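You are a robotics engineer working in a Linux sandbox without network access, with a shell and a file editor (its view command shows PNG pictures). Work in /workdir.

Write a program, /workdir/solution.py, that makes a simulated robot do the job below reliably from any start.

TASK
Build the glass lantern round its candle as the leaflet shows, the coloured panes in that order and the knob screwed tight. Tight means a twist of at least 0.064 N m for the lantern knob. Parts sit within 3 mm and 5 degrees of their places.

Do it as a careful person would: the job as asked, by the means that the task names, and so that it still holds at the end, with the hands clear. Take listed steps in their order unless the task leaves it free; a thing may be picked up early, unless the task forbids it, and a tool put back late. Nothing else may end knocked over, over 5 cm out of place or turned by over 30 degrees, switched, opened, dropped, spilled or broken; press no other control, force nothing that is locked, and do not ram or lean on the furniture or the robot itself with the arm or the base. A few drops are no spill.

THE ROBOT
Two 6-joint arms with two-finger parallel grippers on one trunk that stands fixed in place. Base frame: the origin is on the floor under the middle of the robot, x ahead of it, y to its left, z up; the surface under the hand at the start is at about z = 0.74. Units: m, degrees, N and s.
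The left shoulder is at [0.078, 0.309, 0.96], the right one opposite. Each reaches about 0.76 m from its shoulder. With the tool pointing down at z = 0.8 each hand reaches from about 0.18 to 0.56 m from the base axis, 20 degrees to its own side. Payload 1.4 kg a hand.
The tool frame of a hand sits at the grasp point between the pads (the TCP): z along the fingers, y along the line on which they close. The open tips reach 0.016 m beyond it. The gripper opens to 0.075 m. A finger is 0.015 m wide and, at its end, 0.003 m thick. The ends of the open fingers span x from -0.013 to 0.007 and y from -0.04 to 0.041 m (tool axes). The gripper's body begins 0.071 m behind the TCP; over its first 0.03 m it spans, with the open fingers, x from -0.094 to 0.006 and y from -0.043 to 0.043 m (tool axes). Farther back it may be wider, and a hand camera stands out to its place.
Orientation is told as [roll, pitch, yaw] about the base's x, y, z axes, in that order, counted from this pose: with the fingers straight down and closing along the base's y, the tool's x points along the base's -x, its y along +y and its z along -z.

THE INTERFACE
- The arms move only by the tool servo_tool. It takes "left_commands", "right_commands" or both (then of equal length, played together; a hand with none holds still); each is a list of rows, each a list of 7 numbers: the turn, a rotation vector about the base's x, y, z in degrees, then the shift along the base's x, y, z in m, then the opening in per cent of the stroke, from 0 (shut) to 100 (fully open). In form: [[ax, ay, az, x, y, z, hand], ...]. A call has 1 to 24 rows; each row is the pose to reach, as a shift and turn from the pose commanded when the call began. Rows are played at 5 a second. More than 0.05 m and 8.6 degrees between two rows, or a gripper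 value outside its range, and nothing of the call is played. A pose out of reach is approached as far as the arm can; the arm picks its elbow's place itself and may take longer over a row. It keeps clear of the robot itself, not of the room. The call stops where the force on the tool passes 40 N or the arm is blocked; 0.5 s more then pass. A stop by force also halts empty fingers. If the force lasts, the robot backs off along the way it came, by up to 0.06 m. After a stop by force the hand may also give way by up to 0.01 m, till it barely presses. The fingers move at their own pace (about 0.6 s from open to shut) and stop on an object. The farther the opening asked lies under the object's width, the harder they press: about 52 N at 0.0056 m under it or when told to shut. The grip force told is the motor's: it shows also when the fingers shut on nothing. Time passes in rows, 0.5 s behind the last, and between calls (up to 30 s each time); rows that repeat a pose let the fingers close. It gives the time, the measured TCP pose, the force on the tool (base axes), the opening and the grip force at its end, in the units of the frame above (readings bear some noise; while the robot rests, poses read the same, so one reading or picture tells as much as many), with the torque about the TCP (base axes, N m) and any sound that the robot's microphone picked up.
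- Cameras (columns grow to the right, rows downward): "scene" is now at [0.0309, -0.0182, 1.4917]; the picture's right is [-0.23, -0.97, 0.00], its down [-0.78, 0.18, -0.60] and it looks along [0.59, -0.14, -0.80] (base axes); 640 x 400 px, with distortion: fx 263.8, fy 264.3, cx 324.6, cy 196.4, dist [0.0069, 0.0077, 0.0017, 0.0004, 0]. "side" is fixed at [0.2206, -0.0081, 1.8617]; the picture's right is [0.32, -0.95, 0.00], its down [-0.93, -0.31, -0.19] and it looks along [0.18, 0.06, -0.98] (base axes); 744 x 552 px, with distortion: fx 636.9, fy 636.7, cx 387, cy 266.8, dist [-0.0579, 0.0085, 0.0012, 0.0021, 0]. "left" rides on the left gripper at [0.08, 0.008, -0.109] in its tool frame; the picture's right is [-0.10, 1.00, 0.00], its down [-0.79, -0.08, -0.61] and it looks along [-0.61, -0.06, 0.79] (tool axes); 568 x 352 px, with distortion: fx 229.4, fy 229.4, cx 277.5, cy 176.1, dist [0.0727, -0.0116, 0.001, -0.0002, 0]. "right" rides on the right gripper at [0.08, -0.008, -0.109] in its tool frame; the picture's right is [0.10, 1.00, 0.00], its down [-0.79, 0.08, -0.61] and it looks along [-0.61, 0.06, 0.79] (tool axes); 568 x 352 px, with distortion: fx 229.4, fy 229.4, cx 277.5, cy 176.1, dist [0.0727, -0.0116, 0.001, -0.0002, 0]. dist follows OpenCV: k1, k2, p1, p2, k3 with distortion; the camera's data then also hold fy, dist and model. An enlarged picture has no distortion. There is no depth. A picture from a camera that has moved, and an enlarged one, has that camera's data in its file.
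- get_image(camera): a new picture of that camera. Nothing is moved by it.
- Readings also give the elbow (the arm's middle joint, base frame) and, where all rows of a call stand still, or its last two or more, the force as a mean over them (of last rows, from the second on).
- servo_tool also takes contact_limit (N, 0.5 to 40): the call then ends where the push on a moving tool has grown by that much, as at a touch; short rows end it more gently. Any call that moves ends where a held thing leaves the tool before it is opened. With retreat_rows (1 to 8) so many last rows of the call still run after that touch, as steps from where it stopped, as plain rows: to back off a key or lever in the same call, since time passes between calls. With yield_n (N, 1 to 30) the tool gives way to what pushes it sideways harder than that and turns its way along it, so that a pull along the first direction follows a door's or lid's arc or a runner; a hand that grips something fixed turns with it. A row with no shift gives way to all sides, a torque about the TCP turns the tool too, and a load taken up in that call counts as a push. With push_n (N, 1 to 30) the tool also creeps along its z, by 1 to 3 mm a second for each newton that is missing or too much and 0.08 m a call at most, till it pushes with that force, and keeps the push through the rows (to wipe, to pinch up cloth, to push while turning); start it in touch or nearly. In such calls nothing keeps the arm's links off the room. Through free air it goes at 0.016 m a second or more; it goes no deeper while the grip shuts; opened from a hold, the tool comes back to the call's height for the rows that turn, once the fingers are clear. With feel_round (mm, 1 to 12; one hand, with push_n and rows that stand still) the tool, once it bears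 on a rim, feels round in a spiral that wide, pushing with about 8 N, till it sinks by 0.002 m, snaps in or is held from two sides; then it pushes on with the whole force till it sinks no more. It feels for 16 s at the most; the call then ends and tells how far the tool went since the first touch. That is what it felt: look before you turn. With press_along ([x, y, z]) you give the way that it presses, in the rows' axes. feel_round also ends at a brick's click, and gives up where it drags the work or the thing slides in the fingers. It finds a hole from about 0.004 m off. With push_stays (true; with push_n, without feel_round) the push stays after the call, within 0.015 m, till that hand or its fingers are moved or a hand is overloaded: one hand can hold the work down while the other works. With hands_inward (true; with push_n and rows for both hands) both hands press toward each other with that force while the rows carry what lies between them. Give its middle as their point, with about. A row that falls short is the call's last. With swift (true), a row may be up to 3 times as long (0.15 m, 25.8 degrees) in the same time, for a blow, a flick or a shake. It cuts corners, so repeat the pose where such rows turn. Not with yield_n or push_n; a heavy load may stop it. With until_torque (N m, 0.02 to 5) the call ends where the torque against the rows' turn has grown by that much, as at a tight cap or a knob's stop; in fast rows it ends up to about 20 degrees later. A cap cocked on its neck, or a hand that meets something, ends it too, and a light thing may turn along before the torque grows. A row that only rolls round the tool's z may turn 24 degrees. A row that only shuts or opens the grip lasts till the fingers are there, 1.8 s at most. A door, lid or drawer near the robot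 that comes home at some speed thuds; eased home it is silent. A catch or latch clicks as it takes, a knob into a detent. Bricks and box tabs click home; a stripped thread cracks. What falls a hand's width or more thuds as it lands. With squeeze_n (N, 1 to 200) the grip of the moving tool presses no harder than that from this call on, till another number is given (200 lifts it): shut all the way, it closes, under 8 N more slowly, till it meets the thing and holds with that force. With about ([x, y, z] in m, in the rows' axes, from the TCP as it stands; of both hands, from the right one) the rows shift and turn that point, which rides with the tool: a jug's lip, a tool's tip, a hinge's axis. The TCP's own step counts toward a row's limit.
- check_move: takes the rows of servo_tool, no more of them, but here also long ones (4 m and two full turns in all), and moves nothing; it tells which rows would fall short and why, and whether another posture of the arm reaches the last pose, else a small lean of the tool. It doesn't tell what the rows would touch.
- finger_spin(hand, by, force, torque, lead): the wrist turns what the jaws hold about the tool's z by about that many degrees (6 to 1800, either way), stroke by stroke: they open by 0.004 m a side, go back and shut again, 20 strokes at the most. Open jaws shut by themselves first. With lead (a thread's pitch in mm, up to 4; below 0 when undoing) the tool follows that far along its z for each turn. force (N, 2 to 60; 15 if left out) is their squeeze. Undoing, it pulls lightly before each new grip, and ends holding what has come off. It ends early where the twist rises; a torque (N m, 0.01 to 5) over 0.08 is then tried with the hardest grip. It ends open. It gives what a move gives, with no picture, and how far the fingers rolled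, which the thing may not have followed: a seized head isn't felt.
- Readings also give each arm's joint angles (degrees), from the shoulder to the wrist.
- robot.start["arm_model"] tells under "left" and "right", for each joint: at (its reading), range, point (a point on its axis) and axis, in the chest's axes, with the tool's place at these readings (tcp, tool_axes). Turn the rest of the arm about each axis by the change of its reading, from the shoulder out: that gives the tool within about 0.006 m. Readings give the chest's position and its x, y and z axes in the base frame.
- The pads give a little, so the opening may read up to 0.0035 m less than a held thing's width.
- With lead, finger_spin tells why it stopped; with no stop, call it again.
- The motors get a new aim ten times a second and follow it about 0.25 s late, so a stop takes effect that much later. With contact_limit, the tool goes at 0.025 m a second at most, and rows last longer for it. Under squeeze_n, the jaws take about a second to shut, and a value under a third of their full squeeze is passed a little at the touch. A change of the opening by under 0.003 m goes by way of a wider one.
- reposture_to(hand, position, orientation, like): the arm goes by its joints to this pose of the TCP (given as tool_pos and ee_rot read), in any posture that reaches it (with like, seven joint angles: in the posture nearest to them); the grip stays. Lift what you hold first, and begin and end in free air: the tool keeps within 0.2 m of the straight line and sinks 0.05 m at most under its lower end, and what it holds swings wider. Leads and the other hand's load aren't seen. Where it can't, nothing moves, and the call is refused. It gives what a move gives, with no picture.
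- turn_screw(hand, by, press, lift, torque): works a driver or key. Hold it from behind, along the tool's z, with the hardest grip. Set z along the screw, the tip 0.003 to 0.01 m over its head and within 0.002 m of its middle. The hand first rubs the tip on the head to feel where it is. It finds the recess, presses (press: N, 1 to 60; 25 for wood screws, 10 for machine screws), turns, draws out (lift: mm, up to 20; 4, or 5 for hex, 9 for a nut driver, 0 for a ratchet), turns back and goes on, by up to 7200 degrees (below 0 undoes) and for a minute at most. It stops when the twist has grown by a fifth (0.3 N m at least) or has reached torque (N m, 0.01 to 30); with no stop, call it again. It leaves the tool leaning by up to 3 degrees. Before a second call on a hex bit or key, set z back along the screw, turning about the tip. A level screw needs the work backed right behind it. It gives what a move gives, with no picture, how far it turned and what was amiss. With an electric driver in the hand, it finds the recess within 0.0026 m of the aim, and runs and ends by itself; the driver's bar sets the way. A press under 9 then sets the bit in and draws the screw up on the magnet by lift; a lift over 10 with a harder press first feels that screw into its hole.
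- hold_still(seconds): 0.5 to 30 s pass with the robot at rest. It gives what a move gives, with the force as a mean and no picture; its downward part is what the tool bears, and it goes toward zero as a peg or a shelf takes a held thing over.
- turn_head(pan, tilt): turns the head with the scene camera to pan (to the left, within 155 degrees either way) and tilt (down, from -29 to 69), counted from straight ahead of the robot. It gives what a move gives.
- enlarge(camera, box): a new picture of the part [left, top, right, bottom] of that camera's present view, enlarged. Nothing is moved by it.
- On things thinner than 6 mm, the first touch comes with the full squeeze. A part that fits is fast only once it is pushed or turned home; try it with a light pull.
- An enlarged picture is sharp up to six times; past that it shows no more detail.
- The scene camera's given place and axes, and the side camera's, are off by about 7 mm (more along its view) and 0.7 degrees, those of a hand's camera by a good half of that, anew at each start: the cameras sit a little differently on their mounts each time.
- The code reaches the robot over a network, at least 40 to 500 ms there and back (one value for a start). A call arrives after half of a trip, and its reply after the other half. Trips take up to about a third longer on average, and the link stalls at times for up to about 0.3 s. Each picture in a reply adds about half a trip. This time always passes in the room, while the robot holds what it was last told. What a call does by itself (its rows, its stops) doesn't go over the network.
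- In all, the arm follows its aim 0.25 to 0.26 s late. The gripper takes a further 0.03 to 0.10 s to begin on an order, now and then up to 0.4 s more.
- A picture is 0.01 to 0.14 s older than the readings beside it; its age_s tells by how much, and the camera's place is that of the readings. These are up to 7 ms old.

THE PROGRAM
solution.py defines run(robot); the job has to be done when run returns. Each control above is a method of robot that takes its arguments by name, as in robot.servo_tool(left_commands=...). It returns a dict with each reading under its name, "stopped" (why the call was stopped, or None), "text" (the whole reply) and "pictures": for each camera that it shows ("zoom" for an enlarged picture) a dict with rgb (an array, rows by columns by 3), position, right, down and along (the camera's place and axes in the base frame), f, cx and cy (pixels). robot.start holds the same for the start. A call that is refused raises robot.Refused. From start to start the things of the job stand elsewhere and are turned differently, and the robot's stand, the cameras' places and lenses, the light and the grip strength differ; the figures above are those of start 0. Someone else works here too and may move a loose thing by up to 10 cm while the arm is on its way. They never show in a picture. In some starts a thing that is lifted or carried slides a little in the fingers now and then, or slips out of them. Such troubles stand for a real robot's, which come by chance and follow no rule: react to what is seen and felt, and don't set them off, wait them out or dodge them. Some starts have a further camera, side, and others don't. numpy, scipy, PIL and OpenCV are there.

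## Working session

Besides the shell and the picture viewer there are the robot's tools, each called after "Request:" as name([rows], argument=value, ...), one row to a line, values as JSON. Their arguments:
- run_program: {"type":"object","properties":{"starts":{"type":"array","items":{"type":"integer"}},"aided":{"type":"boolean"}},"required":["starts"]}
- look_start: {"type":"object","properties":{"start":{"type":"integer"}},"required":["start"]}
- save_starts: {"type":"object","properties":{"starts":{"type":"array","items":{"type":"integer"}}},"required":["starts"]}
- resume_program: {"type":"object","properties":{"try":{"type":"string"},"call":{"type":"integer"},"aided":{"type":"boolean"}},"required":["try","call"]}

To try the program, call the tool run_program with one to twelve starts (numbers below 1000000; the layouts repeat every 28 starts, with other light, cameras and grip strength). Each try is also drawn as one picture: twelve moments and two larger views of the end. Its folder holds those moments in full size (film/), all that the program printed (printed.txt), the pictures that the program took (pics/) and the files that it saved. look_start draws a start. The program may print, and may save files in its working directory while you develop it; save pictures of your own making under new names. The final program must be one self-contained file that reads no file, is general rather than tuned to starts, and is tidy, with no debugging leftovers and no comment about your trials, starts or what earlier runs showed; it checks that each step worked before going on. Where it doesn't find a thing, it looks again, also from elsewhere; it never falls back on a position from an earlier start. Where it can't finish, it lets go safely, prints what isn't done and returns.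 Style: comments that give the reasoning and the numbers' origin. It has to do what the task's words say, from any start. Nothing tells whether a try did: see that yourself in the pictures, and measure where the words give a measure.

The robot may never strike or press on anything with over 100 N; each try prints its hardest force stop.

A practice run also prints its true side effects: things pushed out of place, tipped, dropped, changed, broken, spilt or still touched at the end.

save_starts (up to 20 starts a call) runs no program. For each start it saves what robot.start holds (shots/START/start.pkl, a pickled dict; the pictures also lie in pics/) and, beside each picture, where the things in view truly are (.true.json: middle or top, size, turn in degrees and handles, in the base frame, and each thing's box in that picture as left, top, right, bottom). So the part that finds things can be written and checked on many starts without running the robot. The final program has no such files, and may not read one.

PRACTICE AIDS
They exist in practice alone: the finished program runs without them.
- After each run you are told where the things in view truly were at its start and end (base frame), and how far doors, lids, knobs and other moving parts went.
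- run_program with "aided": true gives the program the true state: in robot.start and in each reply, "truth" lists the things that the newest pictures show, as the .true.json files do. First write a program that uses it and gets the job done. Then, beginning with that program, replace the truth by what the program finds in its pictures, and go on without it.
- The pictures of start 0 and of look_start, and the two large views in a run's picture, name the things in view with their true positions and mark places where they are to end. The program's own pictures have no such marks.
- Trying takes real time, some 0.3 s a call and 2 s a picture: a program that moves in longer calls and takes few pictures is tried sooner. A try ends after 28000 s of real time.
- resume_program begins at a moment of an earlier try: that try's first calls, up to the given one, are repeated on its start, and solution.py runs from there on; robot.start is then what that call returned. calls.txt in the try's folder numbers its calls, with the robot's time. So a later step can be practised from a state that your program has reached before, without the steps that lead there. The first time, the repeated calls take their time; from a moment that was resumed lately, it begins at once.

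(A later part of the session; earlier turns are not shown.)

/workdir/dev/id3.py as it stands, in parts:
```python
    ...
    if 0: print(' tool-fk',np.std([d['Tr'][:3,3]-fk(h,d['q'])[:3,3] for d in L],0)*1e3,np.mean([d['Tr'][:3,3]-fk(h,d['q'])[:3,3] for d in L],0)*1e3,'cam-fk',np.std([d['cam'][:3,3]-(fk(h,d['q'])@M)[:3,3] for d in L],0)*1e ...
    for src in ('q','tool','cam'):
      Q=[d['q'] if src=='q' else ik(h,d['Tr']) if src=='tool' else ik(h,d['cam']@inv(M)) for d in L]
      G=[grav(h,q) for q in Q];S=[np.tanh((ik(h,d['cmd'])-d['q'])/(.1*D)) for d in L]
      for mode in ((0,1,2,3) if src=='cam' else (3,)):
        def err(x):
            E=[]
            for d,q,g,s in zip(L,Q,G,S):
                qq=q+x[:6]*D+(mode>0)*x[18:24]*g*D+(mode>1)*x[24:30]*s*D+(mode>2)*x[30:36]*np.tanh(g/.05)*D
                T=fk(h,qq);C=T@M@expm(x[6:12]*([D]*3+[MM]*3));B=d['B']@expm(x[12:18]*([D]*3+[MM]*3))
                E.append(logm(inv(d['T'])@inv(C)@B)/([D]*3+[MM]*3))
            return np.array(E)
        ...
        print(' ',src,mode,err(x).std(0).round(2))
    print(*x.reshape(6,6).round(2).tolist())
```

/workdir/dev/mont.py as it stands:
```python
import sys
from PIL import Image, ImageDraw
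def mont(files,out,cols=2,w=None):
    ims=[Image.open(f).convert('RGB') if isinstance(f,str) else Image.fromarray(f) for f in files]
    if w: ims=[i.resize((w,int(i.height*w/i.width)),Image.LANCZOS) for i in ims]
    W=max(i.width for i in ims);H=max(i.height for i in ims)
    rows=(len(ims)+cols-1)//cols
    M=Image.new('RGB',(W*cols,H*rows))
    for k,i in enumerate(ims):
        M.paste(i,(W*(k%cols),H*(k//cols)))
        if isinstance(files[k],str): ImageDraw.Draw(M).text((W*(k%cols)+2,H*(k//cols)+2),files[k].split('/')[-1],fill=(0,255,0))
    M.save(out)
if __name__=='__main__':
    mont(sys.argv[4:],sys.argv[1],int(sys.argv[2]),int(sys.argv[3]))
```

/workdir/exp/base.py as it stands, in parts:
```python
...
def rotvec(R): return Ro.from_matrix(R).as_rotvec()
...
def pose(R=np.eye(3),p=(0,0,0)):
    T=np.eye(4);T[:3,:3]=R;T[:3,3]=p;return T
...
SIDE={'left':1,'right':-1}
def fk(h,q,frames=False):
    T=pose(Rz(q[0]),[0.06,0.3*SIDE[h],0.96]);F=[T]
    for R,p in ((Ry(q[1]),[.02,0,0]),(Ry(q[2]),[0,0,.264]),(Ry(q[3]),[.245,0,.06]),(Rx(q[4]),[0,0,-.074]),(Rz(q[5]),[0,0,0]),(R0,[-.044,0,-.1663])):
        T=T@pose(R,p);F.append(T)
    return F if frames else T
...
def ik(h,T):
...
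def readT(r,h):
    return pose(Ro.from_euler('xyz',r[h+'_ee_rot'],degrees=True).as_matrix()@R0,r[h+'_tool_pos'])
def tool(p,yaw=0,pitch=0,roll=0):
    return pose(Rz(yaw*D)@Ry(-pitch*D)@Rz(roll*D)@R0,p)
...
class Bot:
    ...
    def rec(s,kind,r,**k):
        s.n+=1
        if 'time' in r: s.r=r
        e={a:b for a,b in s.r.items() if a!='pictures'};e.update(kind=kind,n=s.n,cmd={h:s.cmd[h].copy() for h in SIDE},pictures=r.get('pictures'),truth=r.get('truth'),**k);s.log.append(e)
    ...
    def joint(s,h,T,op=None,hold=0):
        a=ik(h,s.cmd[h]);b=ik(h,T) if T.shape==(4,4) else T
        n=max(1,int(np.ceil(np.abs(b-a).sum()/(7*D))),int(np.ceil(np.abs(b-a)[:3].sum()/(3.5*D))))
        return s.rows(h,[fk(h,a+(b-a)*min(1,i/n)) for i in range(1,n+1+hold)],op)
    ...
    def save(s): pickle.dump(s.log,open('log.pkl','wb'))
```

```bash
cd /workdir; sed -i "s/pr=np.r_\[.*/pr=np.r_[[2]*6,[.5]*3,[4]*3,.5,.5,.5,10,10,10,[1]*18]/; s/for src in ('q','tool','cam')/for src in ('tool','cam')/; s/((0,1,2,3) if src=='cam' else (3,))/((2,3) if src=='cam' else (3,))/; s/B=d\['B'\]@expm(x\[12:18\]\*(\[D\]\*3+\[MM\]\*3))/O=pose(p=[.06,.3*SIDE[h],.92]);B=O@expm(-x[12:18]*([D]*3+[MM]*3))@inv(O)@d['B']/" dev/id3.py; sed -i "s/^    print(\*x.reshape/        if src=='cam': print(*x.reshape/" dev/id3.py; python3 dev/id3.py
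```

```text
== 0 left [  80.4    8.4 -109.6]
  tool 3 [0.05 0.07 0.07 0.48 0.35 0.25]
  cam 2 [0.04 0.05 0.06 0.34 0.28 0.19]
[0.07, -0.31, -0.18, -2.57, -0.71, -0.29] [0.39, 0.19, 0.02, 3.51, 2.34, -0.47] [0.24, -0.31, 0.0, -11.09, 1.29, -0.18] [-0.0, 0.04, 0.02, 0.15, 0.9, -0.0] [-0.16, -0.02, -0.02, 0.0, -0.06, -0.03] [0.0, 0.0, 0.0, 0.0, 0.0, 0.0]
  cam 3 [0.04 0.05 0.05 0.25 0.27 0.18]
[0.07, -0.28, -0.09, -2.08, -0.71, -0.27] [0.39, 0.21, 0.03, 3.5, 2.19, -0.22] [0.25, -0.32, 0.0, -11.13, 1.43, 0.01] [-0.0, 0.04, 0.01, 0.19, 0.41, 0.0] [-0.17, -0.03, -0.02, -0.0, -0.05, -0.03] [0.0, -0.07, -0.02, -0.52, 0.1, 0.0]
== 0 right [  79.6   -7.8 -109.2]
  tool 3 [0.05 0.06 0.05 0.27 0.37 0.34]
  cam 2 [0.04 0.05 0.03 0.22 0.17 0.25]
[-0.02, -0.15, -0.48, 0.89, -0.19, -0.25] [-0.05, -0.19, -0.17, 1.06, -0.69, 3.42] [-0.02, -0.48, -0.0, 2.05, 0.22, -0.49] [0.0, 0.04, 0.1, 0.14, 1.11, 0.0] [-0.16, -0.03, -0.0, -0.01, -0.04, -0.03] [0.0, 0.0, 0.0, 0.0, 0.0, 0.0]
  cam 3 [0.04 0.05 0.03 0.21 0.17 0.25]
[-0.01, -0.13, -0.41, 0.73, -0.19, -0.26] [-0.05, -0.18, -0.17, 1.05, -0.67, 3.41] [-0.03, -0.47, -0.0, 2.06, 0.13, -0.51] [0.0, 0.04, 0.11, 0.13, 0.71, 0.0] [-0.16, -0.03, -0.0, -0.01, -0.04, -0.03] [0.0, -0.03, -0.1, 0.18, 0.06, 0.0]
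== 4 left [  80.3    8.  -110. ]
  tool 3 [0.07 0.08 0.06 0.25 0.3  0.38]
  cam 2 [0.06 0.06 0.07 0.4  0.22 0.35]
[-0.23, 0.77, 0.37, 5.09, 1.09, -3.24] [-0.28, -0.01, 0.24, 0.09, -4.59, 0.16] [-0.25, -0.51, -0.02, 20.14, -3.24, -3.56] [0.0, -0.02, -0.13, 0.37, 0.35, 0.0] [-0.16, -0.03, 0.01, -0.02, -0.05, -0.02] [0.0, 0.0, 0.0, 0.0, 0.0, 0.0]
  cam 3 [0.07 0.06 0.07 0.38 0.21 0.35]
[-0.22, 0.61, 0.37, 4.12, 1.08, -3.25] [-0.28, -0.01, 0.24, 0.08, -4.56, 0.13] [-0.28, -0.57, -0.02, 20.38, -3.38, -3.78] [-0.0, -0.01, -0.14, 0.38, 0.19, -0.0] [-0.17, -0.03, 0.0, -0.02, -0.05, -0.02] [-0.0, 0.15, 0.09, 0.98, 0.05, 0.0]
== 4 right [  79.8   -7.8 -109. ]
  tool 3 [0.09 0.07 0.06 0.35 0.31 0.38]
  cam 2 [0.07 0.05 0.05 0.22 0.27 0.26]
[0.06, 0.26, 0.8, -1.36, -1.7, -0.87] [-0.1, 0.06, 0.08, 0.67, 2.11, 3.44] [-0.14, -1.23, 0.0, -4.56, 3.85, 2.72] [0.0, 0.04, 0.03, 0.21, 1.05, -0.0] [-0.15, -0.04, -0.02, -0.01, -0.03, -0.04] [0.0, 0.0, 0.0, 0.0, 0.0, 0.0]
  cam 3 [0.07 0.05 0.04 0.19 0.18 0.27]
[0.03, 0.25, 0.53, -1.11, -1.71, -0.82] [-0.08, 0.06, 0.08, 0.69, 2.1, 3.42] [-0.11, -1.2, 0.0, -4.97, 4.0, 2.91] [-0.0, 0.04, 0.05, 0.23, 0.49, 0.0] [-0.16, -0.03, -0.02, -0.01, -0.03, -0.05] [-0.0, 0.06, 0.13, -0.28, 0.11, 0.0]
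== 17 left [  79.9    8.6 -109.4]
  tool 3 [0.07 0.09 0.06 0.62 0.41 0.24]
  cam 2 [0.05 0.06 0.05 0.39 0.3  0.25]
[-0.46, -0.2, -0.18, 3.24, 1.35, -0.83] [0.08, 0.17, 0.23, -0.65, 4.43, 1.46] [0.22, -0.58, -0.03, 12.85, -0.98, -4.11] [-0.0, 0.03, 0.06, 0.17, 0.75, -0.0] [-0.16, -0.04, -0.02, -0.03, -0.05, -0.04] [0.0, 0.0, 0.0, 0.0, 0.0, 0.0]
  cam 3 [0.04 0.06 0.05 0.38 0.27 0.21]
[-0.44, -0.17, -0.23, 2.64, 1.34, -0.84] [0.06, 0.17, 0.23, -0.64, 4.4, 1.53] [0.26, -0.54, -0.03, 12.68, -0.98, -4.13] [-0.0, 0.03, 0.07, 0.16, 0.15, -0.0] [-0.16, -0.04, -0.02, -0.03, -0.05, -0.04] [0.0, -0.04, -0.06, 0.65, 0.09, 0.0]
== 17 right [  80.4   -8.2 -109.3]
  tool 3 [0.05 0.07 0.05 0.27 0.29 0.42]
  cam 2 [0.04 0.07 0.03 0.3  0.24 0.19]
[-0.33, 0.17, -0.11, 1.6, 0.97, 4.19] [0.16, 0.26, 0.01, -3.34, -0.42, 1.49] [0.11, -1.23, -0.02, 9.23, 2.09, -1.59] [0.0, 0.05, 0.14, 0.18, 1.22, -0.0] [-0.18, -0.04, -0.0, -0.01, -0.03, -0.03] [0.0, 0.0, 0.0, 0.0, 0.0, 0.0]
  cam 3 [0.04 0.07 0.03 0.24 0.18 0.19]
[-0.34, 0.08, -0.08, 1.34, 0.98, 4.2] [0.17, 0.27, 0.02, -3.35, -0.33, 1.35] [0.08, -1.21, -0.02, 9.3, 2.16, -1.94] [-0.0, 0.05, 0.14, 0.17, 0.85, -0.0] [-0.17, -0.04, 0.0, -0.01, -0.03, -0.03] [0.0, 0.02, -0.02, 0.3, 0.08, 0.0]
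```

```bash
cd /workdir; cat > exp/e3.py <<'E'
def run(robot):
    b=Bot(robot); rng=np.random.default_rng(0)
    T={'left':tool([.45,.14,.98],-30,30),'right':tool([.47,-.2,.97],10,0,40)}
    for h in SIDE: b.joint(h,T[h])
    Q={h:ik(h,T[h]) for h in SIDE}
    def both(qs,tag):
        cmds={}
        for h in SIDE:
            C=b.cmd[h];Ts=[fk(h,q) for q in qs[h]]
            cmds[h+'_commands']=[[*map(float,rotvec(T[:3,:3]@C[:3,:3].T)/D),*map(float,T[:3,3]-C[:3,3]),100] for T in Ts];b.cmd[h]=Ts[-1]
        r=robot.servo_tool(**cmds);b.rec('move',r,tag=tag)
        if r['stopped']: print(r['stopped'])
    band=np.array([.35,-.8,.7,.45,.4,.4])*D
    for n,a0,a1 in ((20,3,1.0),(10,3,1.0),(20,2,.8),(6,2.5,1.3)):
        E={h:[] for h in SIDE}
        for k in range(6):
            d=rng.normal(size=6)*.4*D
            both({h:[Q[h]+d+band*a*(-1)**i for i,a in enumerate(np.linspace(a0,a1,n))]+[Q[h]+d] for h in SIDE},('dither',n,a0,a1))
            for h in SIDE: E[h].append(np.r_[(ik(h,readT(b.r,h))-Q[h]-d)/D,(readT(b.r,h)-b.cmd[h])[:3,3]*1e3])
        for h in SIDE: print(n,a0,a1,h,np.mean(E[h],0).round(2),np.std(E[h],0).round(2))
    cur={h:ik(h,b.cmd[h]) for h in SIDE}
    for a in (1,1.2,1.4,1.6,1.8,2.0,2.4,3,-1,-1.2,-1.4,-1.6,-1.8,-2.0,-2.4,-3,1.6,1.6,1.6,-1.6,-1.6,-1.6):
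        q0={h:ik(h,readT(b.r,h)) for h in SIDE}
        both({h:[cur[h]+band*a,cur[h]] for h in SIDE},('pulse',a))
        dq={h:ik(h,readT(b.r,h))-q0[h] for h in SIDE}
        print(a,*[(dq[h]/D*np.sign(band)).round(2) for h in SIDE])
        for h in SIDE: cur[h]=cur[h]+dq[h]
    for k in range(4):
        r=robot.hold_still(seconds=.5);print(r['left_tool_pos'],r['left_ee_rot'],r['left_joint angles'],r['left_elbow'],r['chest position'],r['left_ft_force'],r['left_ft_torque'])
    b.save()
E
cat exp/base.py exp/e3.py > solution.py
```

```text
(no output)
```

Request:
run_program(starts=[0,17])

```text
start 0: the program crashed; ended at 5 s after 1 calls; force stops 0; side effects: none; picture: runs/007_start0/film.png
truly, at the start (base frame, m): lantern base middle [0.542, -0.06, 0.753], turned -97.0 degrees; grooved post middle [0.377, 0.224, 0.824], turned -99.0 degrees; grooved post middle [0.368, 0.17, 0.824], turned -99.0 degrees; grooved post middle [0.36, 0.117, 0.824], turned -99.0 degrees; grooved post middle [0.351, 0.064, 0.824], turned -99.0 degrees; red glass pane middle [0.558, 0.123, 0.809], turned 4.0 degrees; yellow glass pane middle [0.553, 0.203, 0.809], turned 4.0 degrees; green glass pane middle [0.561, 0.081, 0.809], turned 4.0 degrees; blue glass pane middle [0.556, 0.161, 0.809], turned 4.0 degrees; brass candle cup middle [0.352, -0.295, 0.756], turned 34.0 degrees; cream pillar candle middle [0.4, -0.121, 0.778], turned 85.0 degrees; lantern roof middle [0.505, -0.306, 0.776], turned -71.0 degrees; lantern knob middle [0.449, -0.185, 0.754], turned 88.0 degrees; red centring cap middle [0.524, 0.55, 0.747], turned -90.0 degrees; blue centring cap middle [0.524, 0.635, 0.747], turned -90.0 degrees; post holder middle [0.364, 0.144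, 0.752], turned -99.0 degrees
truly, at the end (base frame, m): lantern base middle [0.542, -0.06, 0.753], turned -97.0 degrees; grooved post middle [0.377, 0.224, 0.824], turned -99.0 degrees; grooved post middle [0.368, 0.17, 0.824], turned -99.0 degrees; grooved post middle [0.36, 0.117, 0.824], turned -99.0 degrees; grooved post middle [0.351, 0.064, 0.824], turned -99.0 degrees; red glass pane middle [0.558, 0.123, 0.809], turned 4.0 degrees; yellow glass pane middle [0.553, 0.203, 0.809], turned 4.0 degrees; green glass pane middle [0.561, 0.081, 0.809], turned 4.0 degrees; blue glass pane middle [0.556, 0.161, 0.809], turned 4.0 degrees; brass candle cup middle [0.352, -0.295, 0.756], turned 34.0 degrees; cream pillar candle middle [0.4, -0.121, 0.778], turned 85.0 degrees; lantern roof middle [0.505, -0.306, 0.776], turned -71.0 degrees; lantern knob middle [0.449, -0.185, 0.754], turned 88.0 degrees; post holder middle [0.364, 0.144, 0.752], turned -99.0 degrees; pane holder middle [0.557, 0.142, 0.754], turned -86.0 degrees; leaflet middle [0.826, -0.037, 0.873], turned -73.0 degrees
Traceback (most recent call last):
  File "solution.py", line 74, in run
    for h in SIDE: b.joint(h,T[h])
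                   ~~~~~~~^^^^^^^^
  File "solution.py", line 62, in joint
    n=max(1,int(np.ceil(np.abs(b-a).sum()/(7*D))),int(np.ceil(np.abs(b-a)[:3].sum()/(3.5*D))))
                               ~^~
TypeError: unsupported operand type(s) for -: 'NoneType' and 'float'

start 17: the program crashed; ended at 3 s after 1 calls; force stops 0; side effects: none; picture: runs/007_start17/film.png
truly, at the start (base frame, m): lantern base middle [0.463, -0.021, 0.753], turned -92.0 degrees; grooved post middle [0.309, 0.279, 0.824], turned -86.0 degrees; grooved post middle [0.313, 0.225, 0.824], turned -86.0 degrees; grooved post middle [0.317, 0.171, 0.824], turned -86.0 degrees; grooved post middle [0.321, 0.117, 0.824], turned -86.0 degrees; red glass pane middle [0.479, 0.191, 0.809], turned 5.0 degrees; yellow glass pane middle [0.473, 0.271, 0.809], turned 5.0 degrees; green glass pane middle [0.483, 0.149, 0.809], turned 5.0 degrees; blue glass pane middle [0.476, 0.229, 0.809], turned 5.0 degrees; brass candle cup middle [0.321, -0.064, 0.756], turned 105.0 degrees; cream pillar candle middle [0.479, -0.165, 0.778], turned -4.0 degrees; lantern roof middle [0.472, -0.275, 0.776], turned 86.0 degrees; lantern knob middle [0.276, -0.279, 0.754], turned 141.0 degrees; post holder middle [0.315, 0.198, 0.752], turned -86.0 degrees; pane holder middle [0.478, 0.21, 0.754], turned -85.0 degrees; leaflet middle [0.667, -0.016, 0.873], turned -91.0 degrees
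truly, at the end (base frame, m): lantern base middle [0.463, -0.021, 0.753], turned -92.0 degrees; grooved post middle [0.309, 0.279, 0.824], turned -86.0 degrees; grooved post middle [0.313, 0.225, 0.824], turned -86.0 degrees; grooved post middle [0.317, 0.171, 0.824], turned -86.0 degrees; grooved post middle [0.321, 0.117, 0.824], turned -86.0 degrees; red glass pane middle [0.479, 0.191, 0.809], turned 5.0 degrees; yellow glass pane middle [0.473, 0.271, 0.809], turned 5.0 degrees; green glass pane middle [0.483, 0.149, 0.809], turned 5.0 degrees; blue glass pane middle [0.476, 0.229, 0.809], turned 5.0 degrees; brass candle cup middle [0.321, -0.064, 0.756], turned 105.0 degrees; cream pillar candle middle [0.479, -0.165, 0.778], turned -4.0 degrees; lantern roof middle [0.472, -0.275, 0.776], turned 86.0 degrees; lantern knob middle [0.276, -0.279, 0.754], turned 141.0 degrees; pane holder middle [0.478, 0.21, 0.754], turned -85.0 degrees; post holder middle [0.315, 0.198, 0.752], turned -86.0 degrees; leaflet middle [0.667, -0.016, 0.873], turned -91.0 degrees
Traceback (most recent call last):
  File "solution.py", line 74, in run
    for h in SIDE: b.joint(h,T[h])
                   ~~~~~~~^^^^^^^^
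  File "solution.py", line 62, in joint
    n=max(1,int(np.ceil(np.abs(b-a).sum()/(7*D))),int(np.ceil(np.abs(b-a)[:3].sum()/(3.5*D))))
                               ~^~
TypeError: unsupported operand type(s) for -: 'NoneType' and 'float'
```

```bash
cd /workdir; head -22 runs/007_start0/printed.txt; head -22 runs/007_start17/printed.txt
```

```text
Traceback (most recent call last):
  File "solution.py", line 74, in run
    for h in SIDE: b.joint(h,T[h])
                   ~~~~~~~^^^^^^^^
  File "solution.py", line 62, in joint
    n=max(1,int(np.ceil(np.abs(b-a).sum()/(7*D))),int(np.ceil(np.abs(b-a)[:3].sum()/(3.5*D))))
                               ~^~
TypeError: unsupported operand type(s) for -: 'NoneType' and 'float'
Traceback (most recent call last):
  File "solution.py", line 74, in run
    for h in SIDE: b.joint(h,T[h])
                   ~~~~~~~^^^^^^^^
  File "solution.py", line 62, in joint
    n=max(1,int(np.ceil(np.abs(b-a).sum()/(7*D))),int(np.ceil(np.abs(b-a)[:3].sum()/(3.5*D))))
                               ~^~
TypeError: unsupported operand type(s) for -: 'NoneType' and 'float'
```

```bash
cd /workdir; sed -i 's/\[.47,-.2,.97\]/[.40,-.2,.94]/' exp/e3.py; cat exp/base.py exp/e3.py > solution.py; python3 -c "
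exec(open('exp/base.py').read());print(ik('right',tool([.40,-.2,.94],10,0,40))/D)"
```

```text
[ 19.9536  27.0358  -9.8997 -17.1361  -0.      30.0464]
```

Request:
run_program(starts=[17], aided=true)

```text
start 17: the program ran to its end; ended at 138 s after 52 calls; force stops 0; side effects: none; picture: runs/008_start17/film.png
truly, at the start (base frame, m): lantern base middle [0.463, -0.021, 0.753], turned -92.0 degrees; grooved post middle [0.309, 0.279, 0.824], turned -86.0 degrees; grooved post middle [0.313, 0.225, 0.824], turned -86.0 degrees; grooved post middle [0.317, 0.171, 0.824], turned -86.0 degrees; grooved post middle [0.321, 0.117, 0.824], turned -86.0 degrees; red glass pane middle [0.479, 0.191, 0.809], turned 5.0 degrees; yellow glass pane middle [0.473, 0.271, 0.809], turned 5.0 degrees; green glass pane middle [0.483, 0.149, 0.809], turned 5.0 degrees; blue glass pane middle [0.476, 0.229, 0.809], turned 5.0 degrees; brass candle cup middle [0.321, -0.064, 0.756], turned 105.0 degrees; cream pillar candle middle [0.479, -0.165, 0.778], turned -4.0 degrees; lantern roof middle [0.472, -0.275, 0.776], turned 86.0 degrees; lantern knob middle [0.276, -0.279, 0.754], turned 141.0 degrees; post holder middle [0.315, 0.198, 0.752], turned -86.0 degrees; pane holder middle [0.478, 0.21, 0.754], turned -85.0 degrees; leaflet middle [0.667, -0.016, 0.873], turned -91.0 degrees
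truly, at the end (base frame, m): lantern base middle [0.463, -0.021, 0.753], turned -92.0 degrees; grooved post middle [0.309, 0.279, 0.824], turned -86.0 degrees; grooved post middle [0.313, 0.225, 0.824], turned -86.0 degrees; grooved post middle [0.317, 0.171, 0.824], turned -86.0 degrees; grooved post middle [0.321, 0.117, 0.824], turned -86.0 degrees; red glass pane middle [0.479, 0.191, 0.809], turned 5.0 degrees; yellow glass pane middle [0.473, 0.271, 0.809], turned 5.0 degrees; green glass pane middle [0.483, 0.149, 0.809], turned 5.0 degrees; blue glass pane middle [0.476, 0.229, 0.809], turned 5.0 degrees; brass candle cup middle [0.321, -0.064, 0.756], turned 105.0 degrees; cream pillar candle middle [0.479, -0.165, 0.778], turned -4.0 degrees; lantern roof middle [0.472, -0.275, 0.776], turned 86.0 degrees; lantern knob middle [0.276, -0.279, 0.754], turned 141.0 degrees; pane holder middle [0.478, 0.21, 0.754], turned -85.0 degrees; post holder middle [0.315, 0.198, 0.752], turned -86.0 degrees; leaflet middle [0.667, -0.016, 0.873], turned -91.0 degrees
21  0.01 -0.02 -0.08  0.8   0.15 -0.13] [0.12 0.12 0.26 0.18 0.06 0.15 0.88 0.74 0.51]
1 [-0.02 -0.03 -0.11  0.44  0.36  0.17] [ 0.04  0.04  0.61 -0.03  0.14  0.46]
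1.2 [-0.11  0.03 -0.17  0.65  0.46  0.33] [-0.01  0.36  0.96 -0.09  0.27  0.41]
1.4 [0.02 0.   0.33 0.04 0.38 0.22] [-0.01  0.45  0.85 -0.11  0.27  0.51]
1.6 [-0.03  0.08  0.19  0.46  0.38  0.17] [-0.06  0.4   0.92 -0.27  0.18  0.56]
1.8 [0.03 0.04 0.07 0.33 0.47 0.22] [ 0.2   0.67  0.86 -0.24  0.26  0.41]
2.0 [ 0.02  0.1  -0.25  0.71  0.46  0.41] [-0.1   0.31  0.98 -0.28  0.21  0.5 ]
2.4 [ 0.08  0.29 -0.05  0.71  0.38  0.27] [-0.08  0.51  1.05 -0.26  0.4   0.39]
3 [ 0.16  0.53 -0.07  0.57  0.44  0.49] [ 0.05  0.89  1.06 -0.32  0.44  0.56]
-1 [ 0.08 -0.47 -0.68  0.11 -0.04 -0.07] [ 0.05 -0.39 -0.19  0.09  0.04  0.35]
-1.2 [-0.11 -0.17 -0.7   0.33  0.08  0.02] [-0.1   0.03  0.16 -0.57  0.05  0.1 ]
-1.4 [-0.08 -0.29 -0.7   0.41  0.09 -0.01] [-0.03 -0.09  0.12 -0.26 -0.09  0.23]
-1.6 [-0.08 -0.18 -0.48  0.19  0.03  0.08] [-0.16 -0.04  0.41 -0.52  0.05  0.17]
-1.8 [-0.16 -0.45 -0.22 -0.03  0.04  0.04] [-0.12 -0.05  0.59 -0.64 -0.01  0.22]
-2.0 [-0.33 -0.59 -0.4   0.18  0.39  0.1 ] [-0.28 -0.41  0.14 -0.18 -0.02  0.27]
-2.4 [-0.08 -0.73 -0.57  0.14 -0.02 -0.12] [-0.36 -0.42  0.16 -0.24 -0.25  0.35]
-3 [-0.09 -0.78 -0.51  0.13 -0.05 -0.21] [-0.31 -0.25  0.33 -0.43  0.01  0.31]
1.6 [-0.07  0.18  0.15  0.29  0.5   0.14] [ 0.07  0.49  0.94 -0.01  0.04  0.43]
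1.6 [0.03 0.27 0.31 0.24 0.3  0.14] [0.01 0.41 0.88 0.01 0.24 0.59]
1.6 [0.07 0.16 0.31 0.03 0.27 0.11] [-0.06  0.3   0.69  0.15  0.32  0.46]
-1.6 [-0.01 -0.14 -0.43  0.28  0.06 -0.08] [-0.05 -0.22 -0.02 -0.2  -0.    0.05]
-1.6 [-0.06 -0.26 -0.41 -0.15 -0.05 -0.03] [-0.15 -0.05  0.09 -0.42  0.08  0.26]
-1.6 [-0.11 -0.2  -0.29 -0.13  0.09  0.02] [-0.1  -0.14  0.18 -0.46 -0.03  0.2 ]
[0.4449, 0.142, 0.975] [2.9, -25.0, -28.7] [23.0, 18.0, 0.0, 85.8, 51.1, 90.4, -5.2] [0.1502, 0.2614, 1.2102] [-0.0001, 0.0002, 0.96] [0.8, 0.2, 0.1] [0.01, 0.02, 0.02]
[0.4449, 0.1421, 0.975] [2.9, -25.0, -28.7] [23.0, 18.0, 0.0, 85.8, 51.1, 90.4, -5.2] [0.1502, 0.2614, 1.2102] [-0.0001, 0.0002, 0.96] [0.5, 0.7, 0.0] [0.01, -0.03, 0.0]
[0.4449, 0.1421, 0.9749] [2.9, -25.0, -28.7] [23.0, 18.0, 0.0, 85.8, 51.1, 90.5, -5.2] [0.1502, 0.2614, 1.2102] [-0.0001, 0.0002, 0.96] [0.5, -0.3, 0.5] [0.01, 0.02, 0.0]
[0.4449, 0.1421, 0.9749] [2.9, -25.0, -28.7] [23.0, 18.0, 0.0, 85.8, 51.1, 90.5, -5.2] [0.1502, 0.2614, 1.2102] [-0.0001, 0.0002, 0.96] [1.2, 0.8, 0.0] [0.02, 0.05, 0.0]
```

```bash
cd /workdir; head -22 runs/008_start17/printed.txt
```

```text
20 3 1.0 left [ 0.05  0.02  0.19 -0.14 -0.09 -0.07 -0.12  0.21 -1.01] [0.06 0.19 0.34 0.15 0.06 0.05 1.06 0.29 0.63]
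20 3 1.0 right [-0.04  0.08 -0.05 -0.06  0.07  0.05  0.49  0.07 -0.31] [0.08 0.11 0.21 0.23 0.08 0.06 0.37 0.61 0.45]
10 3 1.0 left [-0.04  0.15  0.02 -0.03 -0.07 -0.09 -0.07 -0.43 -1.11] [0.08 0.1  0.17 0.14 0.09 0.07 0.35 0.57 0.97]
10 3 1.0 right [ 0.05  0.1  -0.2  -0.01 -0.   -0.    0.74  0.59  0.14] [0.1  0.12 0.16 0.12 0.07 0.06 0.49 0.45 0.78]
20 2 0.8 left [ 0.02  0.06  0.13 -0.15 -0.15 -0.08  0.01 -0.25 -0.89] [0.04 0.11 0.16 0.17 0.09 0.11 0.86 0.47 0.68]
20 2 0.8 right [ 0.01  0.14 -0.1  -0.02  0.01  0.04  0.44  0.21 -0.48] [0.08 0.12 0.11 0.22 0.08 0.07 0.83 0.41 0.41]
6 2.5 1.3 left [ 0.04  0.14  0.08 -0.36 -0.15 -0.12  1.07 -0.48 -0.9 ] [0.13 0.15 0.27 0.12 0.13 0.17 0.61 0.91 0.49]
6 2.5 1.3 right [-0.02  0.16 -0.21  0.01 -0.02 -0.08  0.8   0.15 -0.13] [0.12 0.12 0.26 0.18 0.06 0.15 0.88 0.74 0.51]
1 [-0.02 -0.03 -0.11  0.44  0.36  0.17] [ 0.04  0.04  0.61 -0.03  0.14  0.46]
1.2 [-0.11  0.03 -0.17  0.65  0.46  0.33] [-0.01  0.36  0.96 -0.09  0.27  0.41]
1.4 [0.02 0.   0.33 0.04 0.38 0.22] [-0.01  0.45  0.85 -0.11  0.27  0.51]
1.6 [-0.03  0.08  0.19  0.46  0.38  0.17] [-0.06  0.4   0.92 -0.27  0.18  0.56]
1.8 [0.03 0.04 0.07 0.33 0.47 0.22] [ 0.2   0.67  0.86 -0.24  0.26  0.41]
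2.0 [ 0.02  0.1  -0.25  0.71  0.46  0.41] [-0.1   0.31  0.98 -0.28  0.21  0.5 ]
2.4 [ 0.08  0.29 -0.05  0.71  0.38  0.27] [-0.08  0.51  1.05 -0.26  0.4   0.39]
3 [ 0.16  0.53 -0.07  0.57  0.44  0.49] [ 0.05  0.89  1.06 -0.32  0.44  0.56]
-1 [ 0.08 -0.47 -0.68  0.11 -0.04 -0.07] [ 0.05 -0.39 -0.19  0.09  0.04  0.35]
-1.2 [-0.11 -0.17 -0.7   0.33  0.08  0.02] [-0.1   0.03  0.16 -0.57  0.05  0.1 ]
-1.4 [-0.08 -0.29 -0.7   0.41  0.09 -0.01] [-0.03 -0.09  0.12 -0.26 -0.09  0.23]
-1.6 [-0.08 -0.18 -0.48  0.19  0.03  0.08] [-0.16 -0.04  0.41 -0.52  0.05  0.17]
-1.8 [-0.16 -0.45 -0.22 -0.03  0.04  0.04] [-0.12 -0.05  0.59 -0.64 -0.01  0.22]
-2.0 [-0.33 -0.59 -0.4   0.18  0.39  0.1 ] [-0.28 -0.41  0.14 -0.18 -0.02  0.27]
```

```bash
cd /workdir; cat >> exp/base.py <<'E'
def axes(h,q):
    F=fk(h,q,True);A=np.array([F[j][:3,k] for j,k in enumerate((2,1,1,1,0,2))]);P=np.array([F[j][:3,3] for j in range(6)])
    return np.r_[A.T,np.cross(A,F[6][:3,3]-P).T]
E
cat > dev/id4.py <<'E'
from lib import *
for run,hs in (('005_start0',['left']),('008_start17',SIDE),('006_start4',SIDE),('006_start0',SIDE)):
  log=pickle.load(open(f'runs/{run}/log.pkl','rb'))
  for h in hs:
    E=[];T=[]
    for e in log:
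        if e['kind']!='move' or e.get('h',h)!=h: continue
        q=ik(h,readT(e,h));qc=ik(h,e['cmd'][h])
        if q is None or qc is None: continue
        E.append(qc-q);T.append(axes(h,q).T@np.r_[e[h+'_ft_torque'],e[h+'_ft_force']])
    E=np.array(E);T=np.array(T)
    print(run,h,len(E),'err mean',(E.mean(0)/D).round(2),'sd',(E.std(0)/D).round(2))
    for j in range(6):
        k,c=np.polyfit(E[:,j],T[:,j],1);print('   kp %.1f c %.2f res %.3f'%(k,c,np.std(T[:,j]-k*E[:,j]-c)),end='')
    print()
E
python3 dev/id4.py
cat > exp/e4.py <<'E'
def run(robot):
    b=Bot(robot); rng=np.random.default_rng(0)
    T={'left':tool([.45,.14,.98],-30,30),'right':tool([.40,-.2,.94],10,0,40)}
    for h in SIDE: b.joint(h,T[h])
    Q={h:ik(h,T[h]) for h in SIDE}
    def both(qs,tag):
        cmds={}
        for h in SIDE:
            C=b.cmd[h];Ts=[fk(h,q) for q in qs[h]]
            cmds[h+'_commands']=[[*map(float,rotvec(T[:3,:3]@C[:3,:3].T)/D),*map(float,T[:3,3]-C[:3,3]),100] for T in Ts];b.cmd[h]=Ts[-1]
        r=robot.servo_tool(**cmds);b.rec('move',r,tag=tag)
        if r['stopped']: print(r['stopped'])
    def show(tag): print(tag,*[' '.join('%5.2f'%x for x in np.r_[(ik(h,readT(b.r,h))-ik(h,b.cmd[h]))/D,(readT(b.r,h)-b.cmd[h])[:3,3]*1e3])+' |' for h in SIDE])
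    for zs in ([12,12,8,4,0],[12,12,10,8,6,4,3,2,1,0]):
        for k in range(10):
            d=np.zeros(2) if k<4 else rng.normal(size=2)*.8
            both({h:[ik(h,pose(p=np.r_[d,z]*1e-3)@T[h]) for z in zs] for h in SIDE},('peck',d));show('%5.2f %5.2f'%tuple(d))
    for js in ([0,3],[2,4]):
        Q={h:ik(h,readT(b.r,h)) for h in SIDE};e=np.zeros(6);e[js]=D
        for k in range(14):
            both({h:[Q[h]+e*.1*k] for h in SIDE},('ramp',k));show('%s %.1f'%(js,.1*k))
    b.save()
E
cat exp/base.py exp/e4.py > solution.py
```

```text
005_start0 left 55 err mean [-0.04  0.11 -0.24  0.1  -0.   -0.05] sd [0.23 0.56 0.42 0.27 0.23 0.28]
   kp -1.8 c -0.00 res 0.201   kp 13.4 c 0.04 res 0.187   kp -43.3 c -0.07 res 0.330   kp -39.2 c 0.14 res 0.281   kp 1.4 c 0.00 res 0.079   kp -1.3 c -0.00 res 0.033
008_start17 left 47 err mean [-0.04 -0.06 -0.18  0.17  0.11  0.08] sd [0.11 0.26 0.3  0.24 0.17 0.15]
   kp -15.6 c -0.06 res 0.213   kp 7.2 c -0.02 res 0.199   kp -33.4 c -0.17 res 0.318   kp -12.4 c -0.01 res 0.260   kp 2.7 c -0.02 res 0.091   kp -4.9 c 0.02 res 0.033
008_start17 right 47 err mean [-0.01 -0.13  0.12 -0.02 -0.02  0.03] sd [0.12 0.28 0.31 0.21 0.13 0.15]
   kp -15.3 c -0.02 res 0.185   kp 15.0 c -0.02 res 0.159   kp -41.5 c -0.01 res 0.243   kp -12.7 c -0.06 res 0.237   kp 5.2 c -0.01 res 0.090   kp -1.3 c 0.01 res 0.037
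006_start4 left 35 err mean [-0.03 -0.06 -0.09  0.04 -0.02  0.02] sd [0.28 0.65 0.58 0.37 0.48 0.41]
   kp -2.8 c 0.06 res 0.194   kp 3.3 c -0.05 res 0.196   kp -14.6 c -0.07 res 0.300   kp 10.6 c -0.01 res 0.243   kp -1.1 c 0.00 res 0.073   kp 0.3 c 0.01 res 0.039
006_start4 right 36 err mean [-0.   -0.02 -0.05  0.02  0.02 -0.08] sd [0.24 0.81 0.99 0.64 0.35 0.34]
   kp -14.3 c -0.04 res 0.236   kp 7.5 c 0.20 res 0.334   kp -12.6 c 0.11 res 0.490   kp 10.1 c 0.05 res 0.423   kp -3.2 c -0.02 res 0.100   kp -1.2 c -0.01 res 0.058
006_start0 left 36 err mean [-0.1   0.06 -0.32  0.09  0.07 -0.05] sd [0.24 0.81 1.15 0.72 0.36 0.37]
   kp -9.7 c 0.04 res 0.256   kp 6.4 c 0.08 res 0.277   kp -7.6 c -0.03 res 0.492   kp 4.5 c -0.00 res 0.379   kp -3.9 c 0.00 res 0.091   kp -0.3 c -0.00 res 0.050
006_start0 right 31 err mean [ 0.04 -0.08  0.14 -0.23 -0.05 -0.06] sd [0.27 0.73 0.74 0.5  0.39 0.27]
   kp -7.2 c -0.06 res 0.231   kp 12.8 c 0.10 res 0.295   kp -16.9 c 0.14 res 0.488   kp 16.7 c 0.14 res 0.388   kp 0.1 c -0.02 res 0.076   kp -1.8 c 0.01 res 0.053
```

Request:
run_program(starts=[17], aided=true)

```text
start 17: the program ran to its end; ended at 89 s after 50 calls; force stops 0; side effects: none; picture: runs/009_start17/film.png
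truly, at the start (base frame, m): lantern base middle [0.463, -0.021, 0.753], turned -92.0 degrees; grooved post middle [0.309, 0.279, 0.824], turned -86.0 degrees; grooved post middle [0.313, 0.225, 0.824], turned -86.0 degrees; grooved post middle [0.317, 0.171, 0.824], turned -86.0 degrees; grooved post middle [0.321, 0.117, 0.824], turned -86.0 degrees; red glass pane middle [0.479, 0.191, 0.809], turned 5.0 degrees; yellow glass pane middle [0.473, 0.271, 0.809], turned 5.0 degrees; green glass pane middle [0.483, 0.149, 0.809], turned 5.0 degrees; blue glass pane middle [0.476, 0.229, 0.809], turned 5.0 degrees; brass candle cup middle [0.321, -0.064, 0.756], turned 105.0 degrees; cream pillar candle middle [0.479, -0.165, 0.778], turned -4.0 degrees; lantern roof middle [0.472, -0.275, 0.776], turned 86.0 degrees; lantern knob middle [0.276, -0.279, 0.754], turned 141.0 degrees; post holder middle [0.315, 0.198, 0.752], turned -86.0 degrees; pane holder middle [0.478, 0.21, 0.754], turned -85.0 degrees; leaflet middle [0.667, -0.016, 0.873], turned -91.0 degrees
truly, at the end (base frame, m): lantern base middle [0.463, -0.021, 0.753], turned -92.0 degrees; grooved post middle [0.309, 0.279, 0.824], turned -86.0 degrees; grooved post middle [0.313, 0.225, 0.824], turned -86.0 degrees; grooved post middle [0.317, 0.171, 0.824], turned -86.0 degrees; grooved post middle [0.321, 0.117, 0.824], turned -86.0 degrees; red glass pane middle [0.479, 0.191, 0.809], turned 5.0 degrees; yellow glass pane middle [0.473, 0.271, 0.809], turned 5.0 degrees; green glass pane middle [0.483, 0.149, 0.809], turned 5.0 degrees; blue glass pane middle [0.476, 0.229, 0.809], turned 5.0 degrees; brass candle cup middle [0.321, -0.064, 0.756], turned 105.0 degrees; cream pillar candle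 middle [0.479, -0.165, 0.778], turned -4.0 degrees; lantern roof middle [0.472, -0.275, 0.776], turned 86.0 degrees; lantern knob middle [0.276, -0.279, 0.754], turned 141.0 degrees; pane holder middle [0.478, 0.21, 0.754], turned -85.0 degrees; post holder middle [0.315, 0.198, 0.752], turned -86.0 degrees; leaflet middle [0.667, -0.016, 0.873], turned -91.0 degrees
9 -0.27  0.02 -0.05  1.80 -0.82  0.03 |
[0, 3] 0.8 -0.03 -0.04  0.10 -0.35 -0.02 -0.01  0.82 -0.59  0.21 | -0.38 -0.00 -0.03  0.09  0.08  0.18  0.48 -2.16  0.16 |
[0, 3] 0.9 -0.13 -0.04  0.12 -0.47 -0.02 -0.01  0.93 -1.41  0.25 | -0.31 -0.02 -0.03  0.01  0.08  0.11  0.65 -1.60  0.19 |
[0, 3] 1.0 -0.07  0.02  0.04 -0.03 -0.14 -0.01 -0.35 -0.83 -0.31 | -0.36 -0.01 -0.07 -0.12 -0.00  0.05  1.43 -1.84  0.22 |
[0, 3] 1.1 -0.08 -0.00  0.05 -0.13 -0.03 -0.00  0.06 -0.75 -0.08 | -0.38 -0.03 -0.02 -0.25 -0.00  0.08  1.80 -1.87  0.04 |
[0, 3] 1.2 -0.13 -0.00  0.03 -0.21 -0.06 -0.04  0.28 -1.27  0.15 | -0.43  0.00 -0.10  0.20  0.05  0.22  0.48 -2.60  0.47 |
[0, 3] 1.3 -0.20  0.02 -0.00 -0.30 -0.02  0.02  0.60 -1.89  0.29 | -0.49 -0.03 -0.05  0.09  0.05  0.19  0.85 -2.83  0.40 |
[2, 4] 0.0 -0.05  0.01 -0.06  0.05 -0.02 -0.04 -0.10 -0.40  0.20 | -0.04 -0.05  0.07 -0.07 -0.09  0.04  0.20 -0.50  0.00 |
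[2, 4] 0.1  0.02  0.01 -0.21  0.10 -0.11 -0.02  0.38 -0.31  0.98 | -0.08  0.00 -0.10  0.00 -0.10  0.08  0.71 -0.62  0.40 |
[2, 4] 0.2  0.03  0.01 -0.30  0.09 -0.22 -0.03  0.66 -0.63  1.57 | -0.04 -0.05 -0.15 -0.05 -0.29  0.04  1.23 -0.73  0.90 |
[2, 4] 0.3 -0.10  0.00 -0.30  0.07 -0.04 -0.09  0.64 -1.04  1.65 | -0.05 -0.05 -0.13  0.09 -0.31 -0.05  0.54 -1.05  0.90 |
[2, 4] 0.4 -0.02  0.02 -0.08 -0.06 -0.20 -0.09  0.32 -0.85  0.43 | -0.00 -0.01 -0.30  0.13 -0.41  0.00  1.16 -0.86  1.40 |
[2, 4] 0.5 -0.12  0.01  0.31 -0.17 -0.05 -0.11 -0.90 -0.67 -1.59 | -0.08 -0.07 -0.33  0.09 -0.15 -0.02  1.28 -0.48  1.70 |
[2, 4] 0.6 -0.07 -0.03  0.14 -0.07 -0.13 -0.07 -0.62 -0.68 -0.51 |  0.02  0.03 -0.15  0.08 -0.23 -0.02  0.49 -0.39  0.50 |
[2, 4] 0.7 -0.07 -0.03  0.11 -0.13 -0.23 -0.07 -0.33 -1.10 -0.24 | -0.02 -0.01 -0.16 -0.10 -0.37  0.02  1.51 -0.71  0.69 |
[2, 4] 0.8  0.07 -0.08  0.19 -0.19 -0.09 -0.03  0.05  0.28 -0.26 | -0.06  0.02 -0.28  0.03 -0.21 -0.04  1.33 -0.52  0.99 |
[2, 4] 0.9  0.01 -0.09  0.11 -0.20 -0.16  0.03  0.14 -0.53  0.31 | -0.05 -0.01 -0.26 -0.00 -0.22  0.06  1.45 -0.53  1.08 |
[2, 4] 1.0  0.03 -0.09  0.13 -0.22 -0.26  0.01  0.13 -0.65  0.19 | -0.06  0.01  0.03 -0.11 -0.38 -0.04  0.77 -1.25 -0.13 |
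[2, 4] 1.1 -0.07 -0.08  0.08 -0.21 -0.15  0.00  0.12 -1.07  0.36 | -0.06 -0.03  0.09  0.06 -0.19 -0.04 -0.31 -1.06 -0.04 |
[2, 4] 1.2 -0.07 -0.08 -0.02 -0.21 -0.25  0.00  0.41 -1.49  0.93 | -0.10 -0.00 -0.08  0.10 -0.29 -0.00  0.41 -1.38  0.45 |
[2, 4] 1.3 -0.18 -0.03 -0.01 -0.20 -0.12 -0.01  0.20 -1.80  0.50 | -0.10  0.02 -0.21  0.11 -0.39  0.00  1.04 -1.49  0.83 |
```

```bash
cd /workdir; head -38 runs/009_start17/printed.txt
```

```text
 0.00  0.00 -0.24 -0.28 -0.31  0.34  0.29  0.39 -0.70 -1.00  3.20 |  0.15 -0.34 -0.57  0.51  0.11 -0.45 -0.20  1.60  4.40 |
 0.00  0.00 -0.22 -0.23 -0.54  0.54  0.28  0.38 -0.50 -1.00  4.00 |  0.11 -0.34 -0.55  0.40  0.16 -0.41  0.20  1.60  4.20 |
 0.00  0.00 -0.23 -0.23 -0.28  0.16  0.38  0.40  0.00 -1.00  3.00 |  0.13 -0.36 -0.60  0.43  0.07 -0.34  0.40  1.50  4.60 |
 0.00  0.00 -0.08 -0.19 -0.29  0.15  0.25  0.35  0.40 -0.30  2.80 |  0.13 -0.31 -0.45  0.36  0.11 -0.33  0.00  1.40  3.70 |
 0.10 -0.11 -0.14 -0.17 -0.30  0.23  0.29  0.40 -0.00 -0.49  2.60 |  0.14 -0.31 -0.48  0.39  0.11 -0.34 -0.00  1.51  3.80 |
 0.51  0.08 -0.18 -0.30 -0.14  0.30  0.33  0.43 -1.01 -0.38  2.50 | -0.00 -0.26 -0.82  0.68  0.11 -0.30  0.49  0.72  5.00 |
-0.43  0.29 -0.12 -0.13  0.03  0.17  0.32  0.36 -0.87  0.11  0.50 | -0.04  0.01 -0.96  0.77  0.10 -0.26  0.73  0.51  4.00 |
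 1.04  0.76 -0.18 -0.32 -0.36  0.43  0.41  0.43 -0.54 -0.26  3.70 |  0.02 -0.31 -0.54  0.32  0.07 -0.22  0.86  0.84  4.00 |
-0.56 -1.01  0.09 -0.18 -0.24  0.29  0.19  0.19  0.16  1.11  2.20 |  0.11  0.13 -0.44  0.27  0.14 -0.41  0.16  1.51  1.00 |
-0.50  0.03 -0.06 -0.06 -0.36  0.49  0.29  0.30 -0.40  0.37  1.80 | -0.04  0.04 -0.13  0.19  0.17 -0.16 -0.40  0.27  0.30 |
 0.00  0.00 -0.08 -0.21 -0.28  0.36  0.28  0.34 -0.40  0.10  2.60 |  0.06 -0.06 -0.48  0.36  0.10 -0.16  0.30  0.90  2.30 |
 0.00  0.00 -0.14 -0.19 -0.54  0.39  0.33  0.32  0.40 -0.50  3.90 | -0.01 -0.07 -0.36  0.26  0.10 -0.19  0.30  0.50  1.90 |
 0.00  0.00 -0.10 -0.23 -0.31  0.40  0.29  0.36 -0.50 -0.00  2.80 |  0.04 -0.02 -0.42  0.35  0.05 -0.24  0.10  0.60  1.90 |
 0.00  0.00 -0.03 -0.20 -0.39  0.46  0.25  0.29 -0.20  0.40  3.00 | -0.02  0.03 -0.36  0.29  0.14 -0.08  0.20  0.40  1.30 |
-1.86 -0.18  0.01  0.13 -0.25  0.29  0.27  0.24  0.16  0.68  0.10 | -0.09  0.36 -0.52  0.57  0.11 -0.01 -0.14 -0.32  0.20 |
-1.00 -0.59 -0.06  0.00 -0.40  0.46  0.24  0.22 -0.20  0.19  1.60 |  0.11  0.24 -0.58  0.39  0.09 -0.21  0.40  1.29  1.00 |
-0.44 -0.25 -0.08 -0.07 -0.49  0.53  0.29  0.33 -0.16  0.05  2.60 | -0.06  0.05 -0.55  0.46  0.14 -0.14  0.34  0.25  2.00 |
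 0.33  0.83 -0.16 -0.22 -0.37  0.43  0.41  0.41 -0.43 -0.13  3.00 |  0.01 -0.16 -0.43  0.28  0.06 -0.11  0.57  0.57  2.70 |
-0.10  1.09 -0.21 -0.12 -0.51  0.48  0.39  0.37 -0.20 -0.69  3.10 | -0.11 -0.06 -0.54  0.43  0.10  0.01  0.70 -0.19  2.60 |
-0.53  0.28 -0.13 -0.05 -0.52  0.52  0.36  0.29 -0.07 -0.08  2.60 | -0.07  0.07 -0.78  0.44  0.15 -0.03  1.43  0.52  2.70 |
[0, 3] 0.0 -0.08 -0.02  0.05 -0.03 -0.01 -0.02 -0.30 -0.50 -0.10 |  0.00  0.03 -0.04  0.10 -0.05 -0.00 -0.20 -0.20  0.10 |
[0, 3] 0.1 -0.02  0.04 -0.03 -0.11  0.01  0.02  0.50 -0.33  0.04 | -0.01  0.05 -0.10  0.04 -0.05 -0.09  0.27 -0.05  0.14 |
[0, 3] 0.2 -0.12  0.02 -0.05 -0.17  0.01  0.02  0.49 -1.15  0.38 | -0.06  0.01 -0.07 -0.06 -0.05 -0.04  0.64 -0.30  0.17 |
[0, 3] 0.3 -0.09  0.01  0.06 -0.37 -0.00 -0.01  0.89 -1.08  0.12 | -0.11 -0.06  0.04 -0.28 -0.00 -0.09  1.11 -0.25  0.00 |
[0, 3] 0.4 -0.03  0.01  0.03  0.08 -0.07 -0.10 -0.50 -0.20 -0.34 | -0.23  0.02 -0.02 -0.04  0.02  0.13  0.69 -1.29 -0.06 |
[0, 3] 0.5 -0.11  0.03  0.01 -0.02 -0.08 -0.11 -0.30 -0.93 -0.20 | -0.24 -0.04 -0.01 -0.10  0.02  0.04  0.86 -1.24  0.17 |
[0, 3] 0.6 -0.15 -0.01  0.10 -0.18 -0.01  0.00 -0.10 -1.15 -0.26 | -0.28  0.03 -0.04 -0.14 -0.03 -0.02  1.23 -1.48 -0.10 |
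[0, 3] 0.7 -0.20 -0.00  0.10 -0.29  0.06  0.14  0.21 -1.57 -0.12 | -0.24  0.02 -0.09 -0.27  0.02 -0.05  1.80 -0.82  0.03 |
[0, 3] 0.8 -0.03 -0.04  0.10 -0.35 -0.02 -0.01  0.82 -0.59  0.21 | -0.38 -0.00 -0.03  0.09  0.08  0.18  0.48 -2.16  0.16 |
[0, 3] 0.9 -0.13 -0.04  0.12 -0.47 -0.02 -0.01  0.93 -1.41  0.25 | -0.31 -0.02 -0.03  0.01  0.08  0.11  0.65 -1.60  0.19 |
[0, 3] 1.0 -0.07  0.02  0.04 -0.03 -0.14 -0.01 -0.35 -0.83 -0.31 | -0.36 -0.01 -0.07 -0.12 -0.00  0.05  1.43 -1.84  0.22 |
[0, 3] 1.1 -0.08 -0.00  0.05 -0.13 -0.03 -0.00  0.06 -0.75 -0.08 | -0.38 -0.03 -0.02 -0.25 -0.00  0.08  1.80 -1.87  0.04 |
[0, 3] 1.2 -0.13 -0.00  0.03 -0.21 -0.06 -0.04  0.28 -1.27  0.15 | -0.43  0.00 -0.10  0.20  0.05  0.22  0.48 -2.60  0.47 |
[0, 3] 1.3 -0.20  0.02 -0.00 -0.30 -0.02  0.02  0.60 -1.89  0.29 | -0.49 -0.03 -0.05  0.09  0.05  0.19  0.85 -2.83  0.40 |
[2, 4] 0.0 -0.05  0.01 -0.06  0.05 -0.02 -0.04 -0.10 -0.40  0.20 | -0.04 -0.05  0.07 -0.07 -0.09  0.04  0.20 -0.50  0.00 |
[2, 4] 0.1  0.02  0.01 -0.21  0.10 -0.11 -0.02  0.38 -0.31  0.98 | -0.08  0.00 -0.10  0.00 -0.10  0.08  0.71 -0.62  0.40 |
[2, 4] 0.2  0.03  0.01 -0.30  0.09 -0.22 -0.03  0.66 -0.63  1.57 | -0.04 -0.05 -0.15 -0.05 -0.29  0.04  1.23 -0.73  0.90 |
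[2, 4] 0.3 -0.10  0.00 -0.30  0.07 -0.04 -0.09  0.64 -1.04  1.65 | -0.05 -0.05 -0.13  0.09 -0.31 -0.05  0.54 -1.05  0.90 |
```

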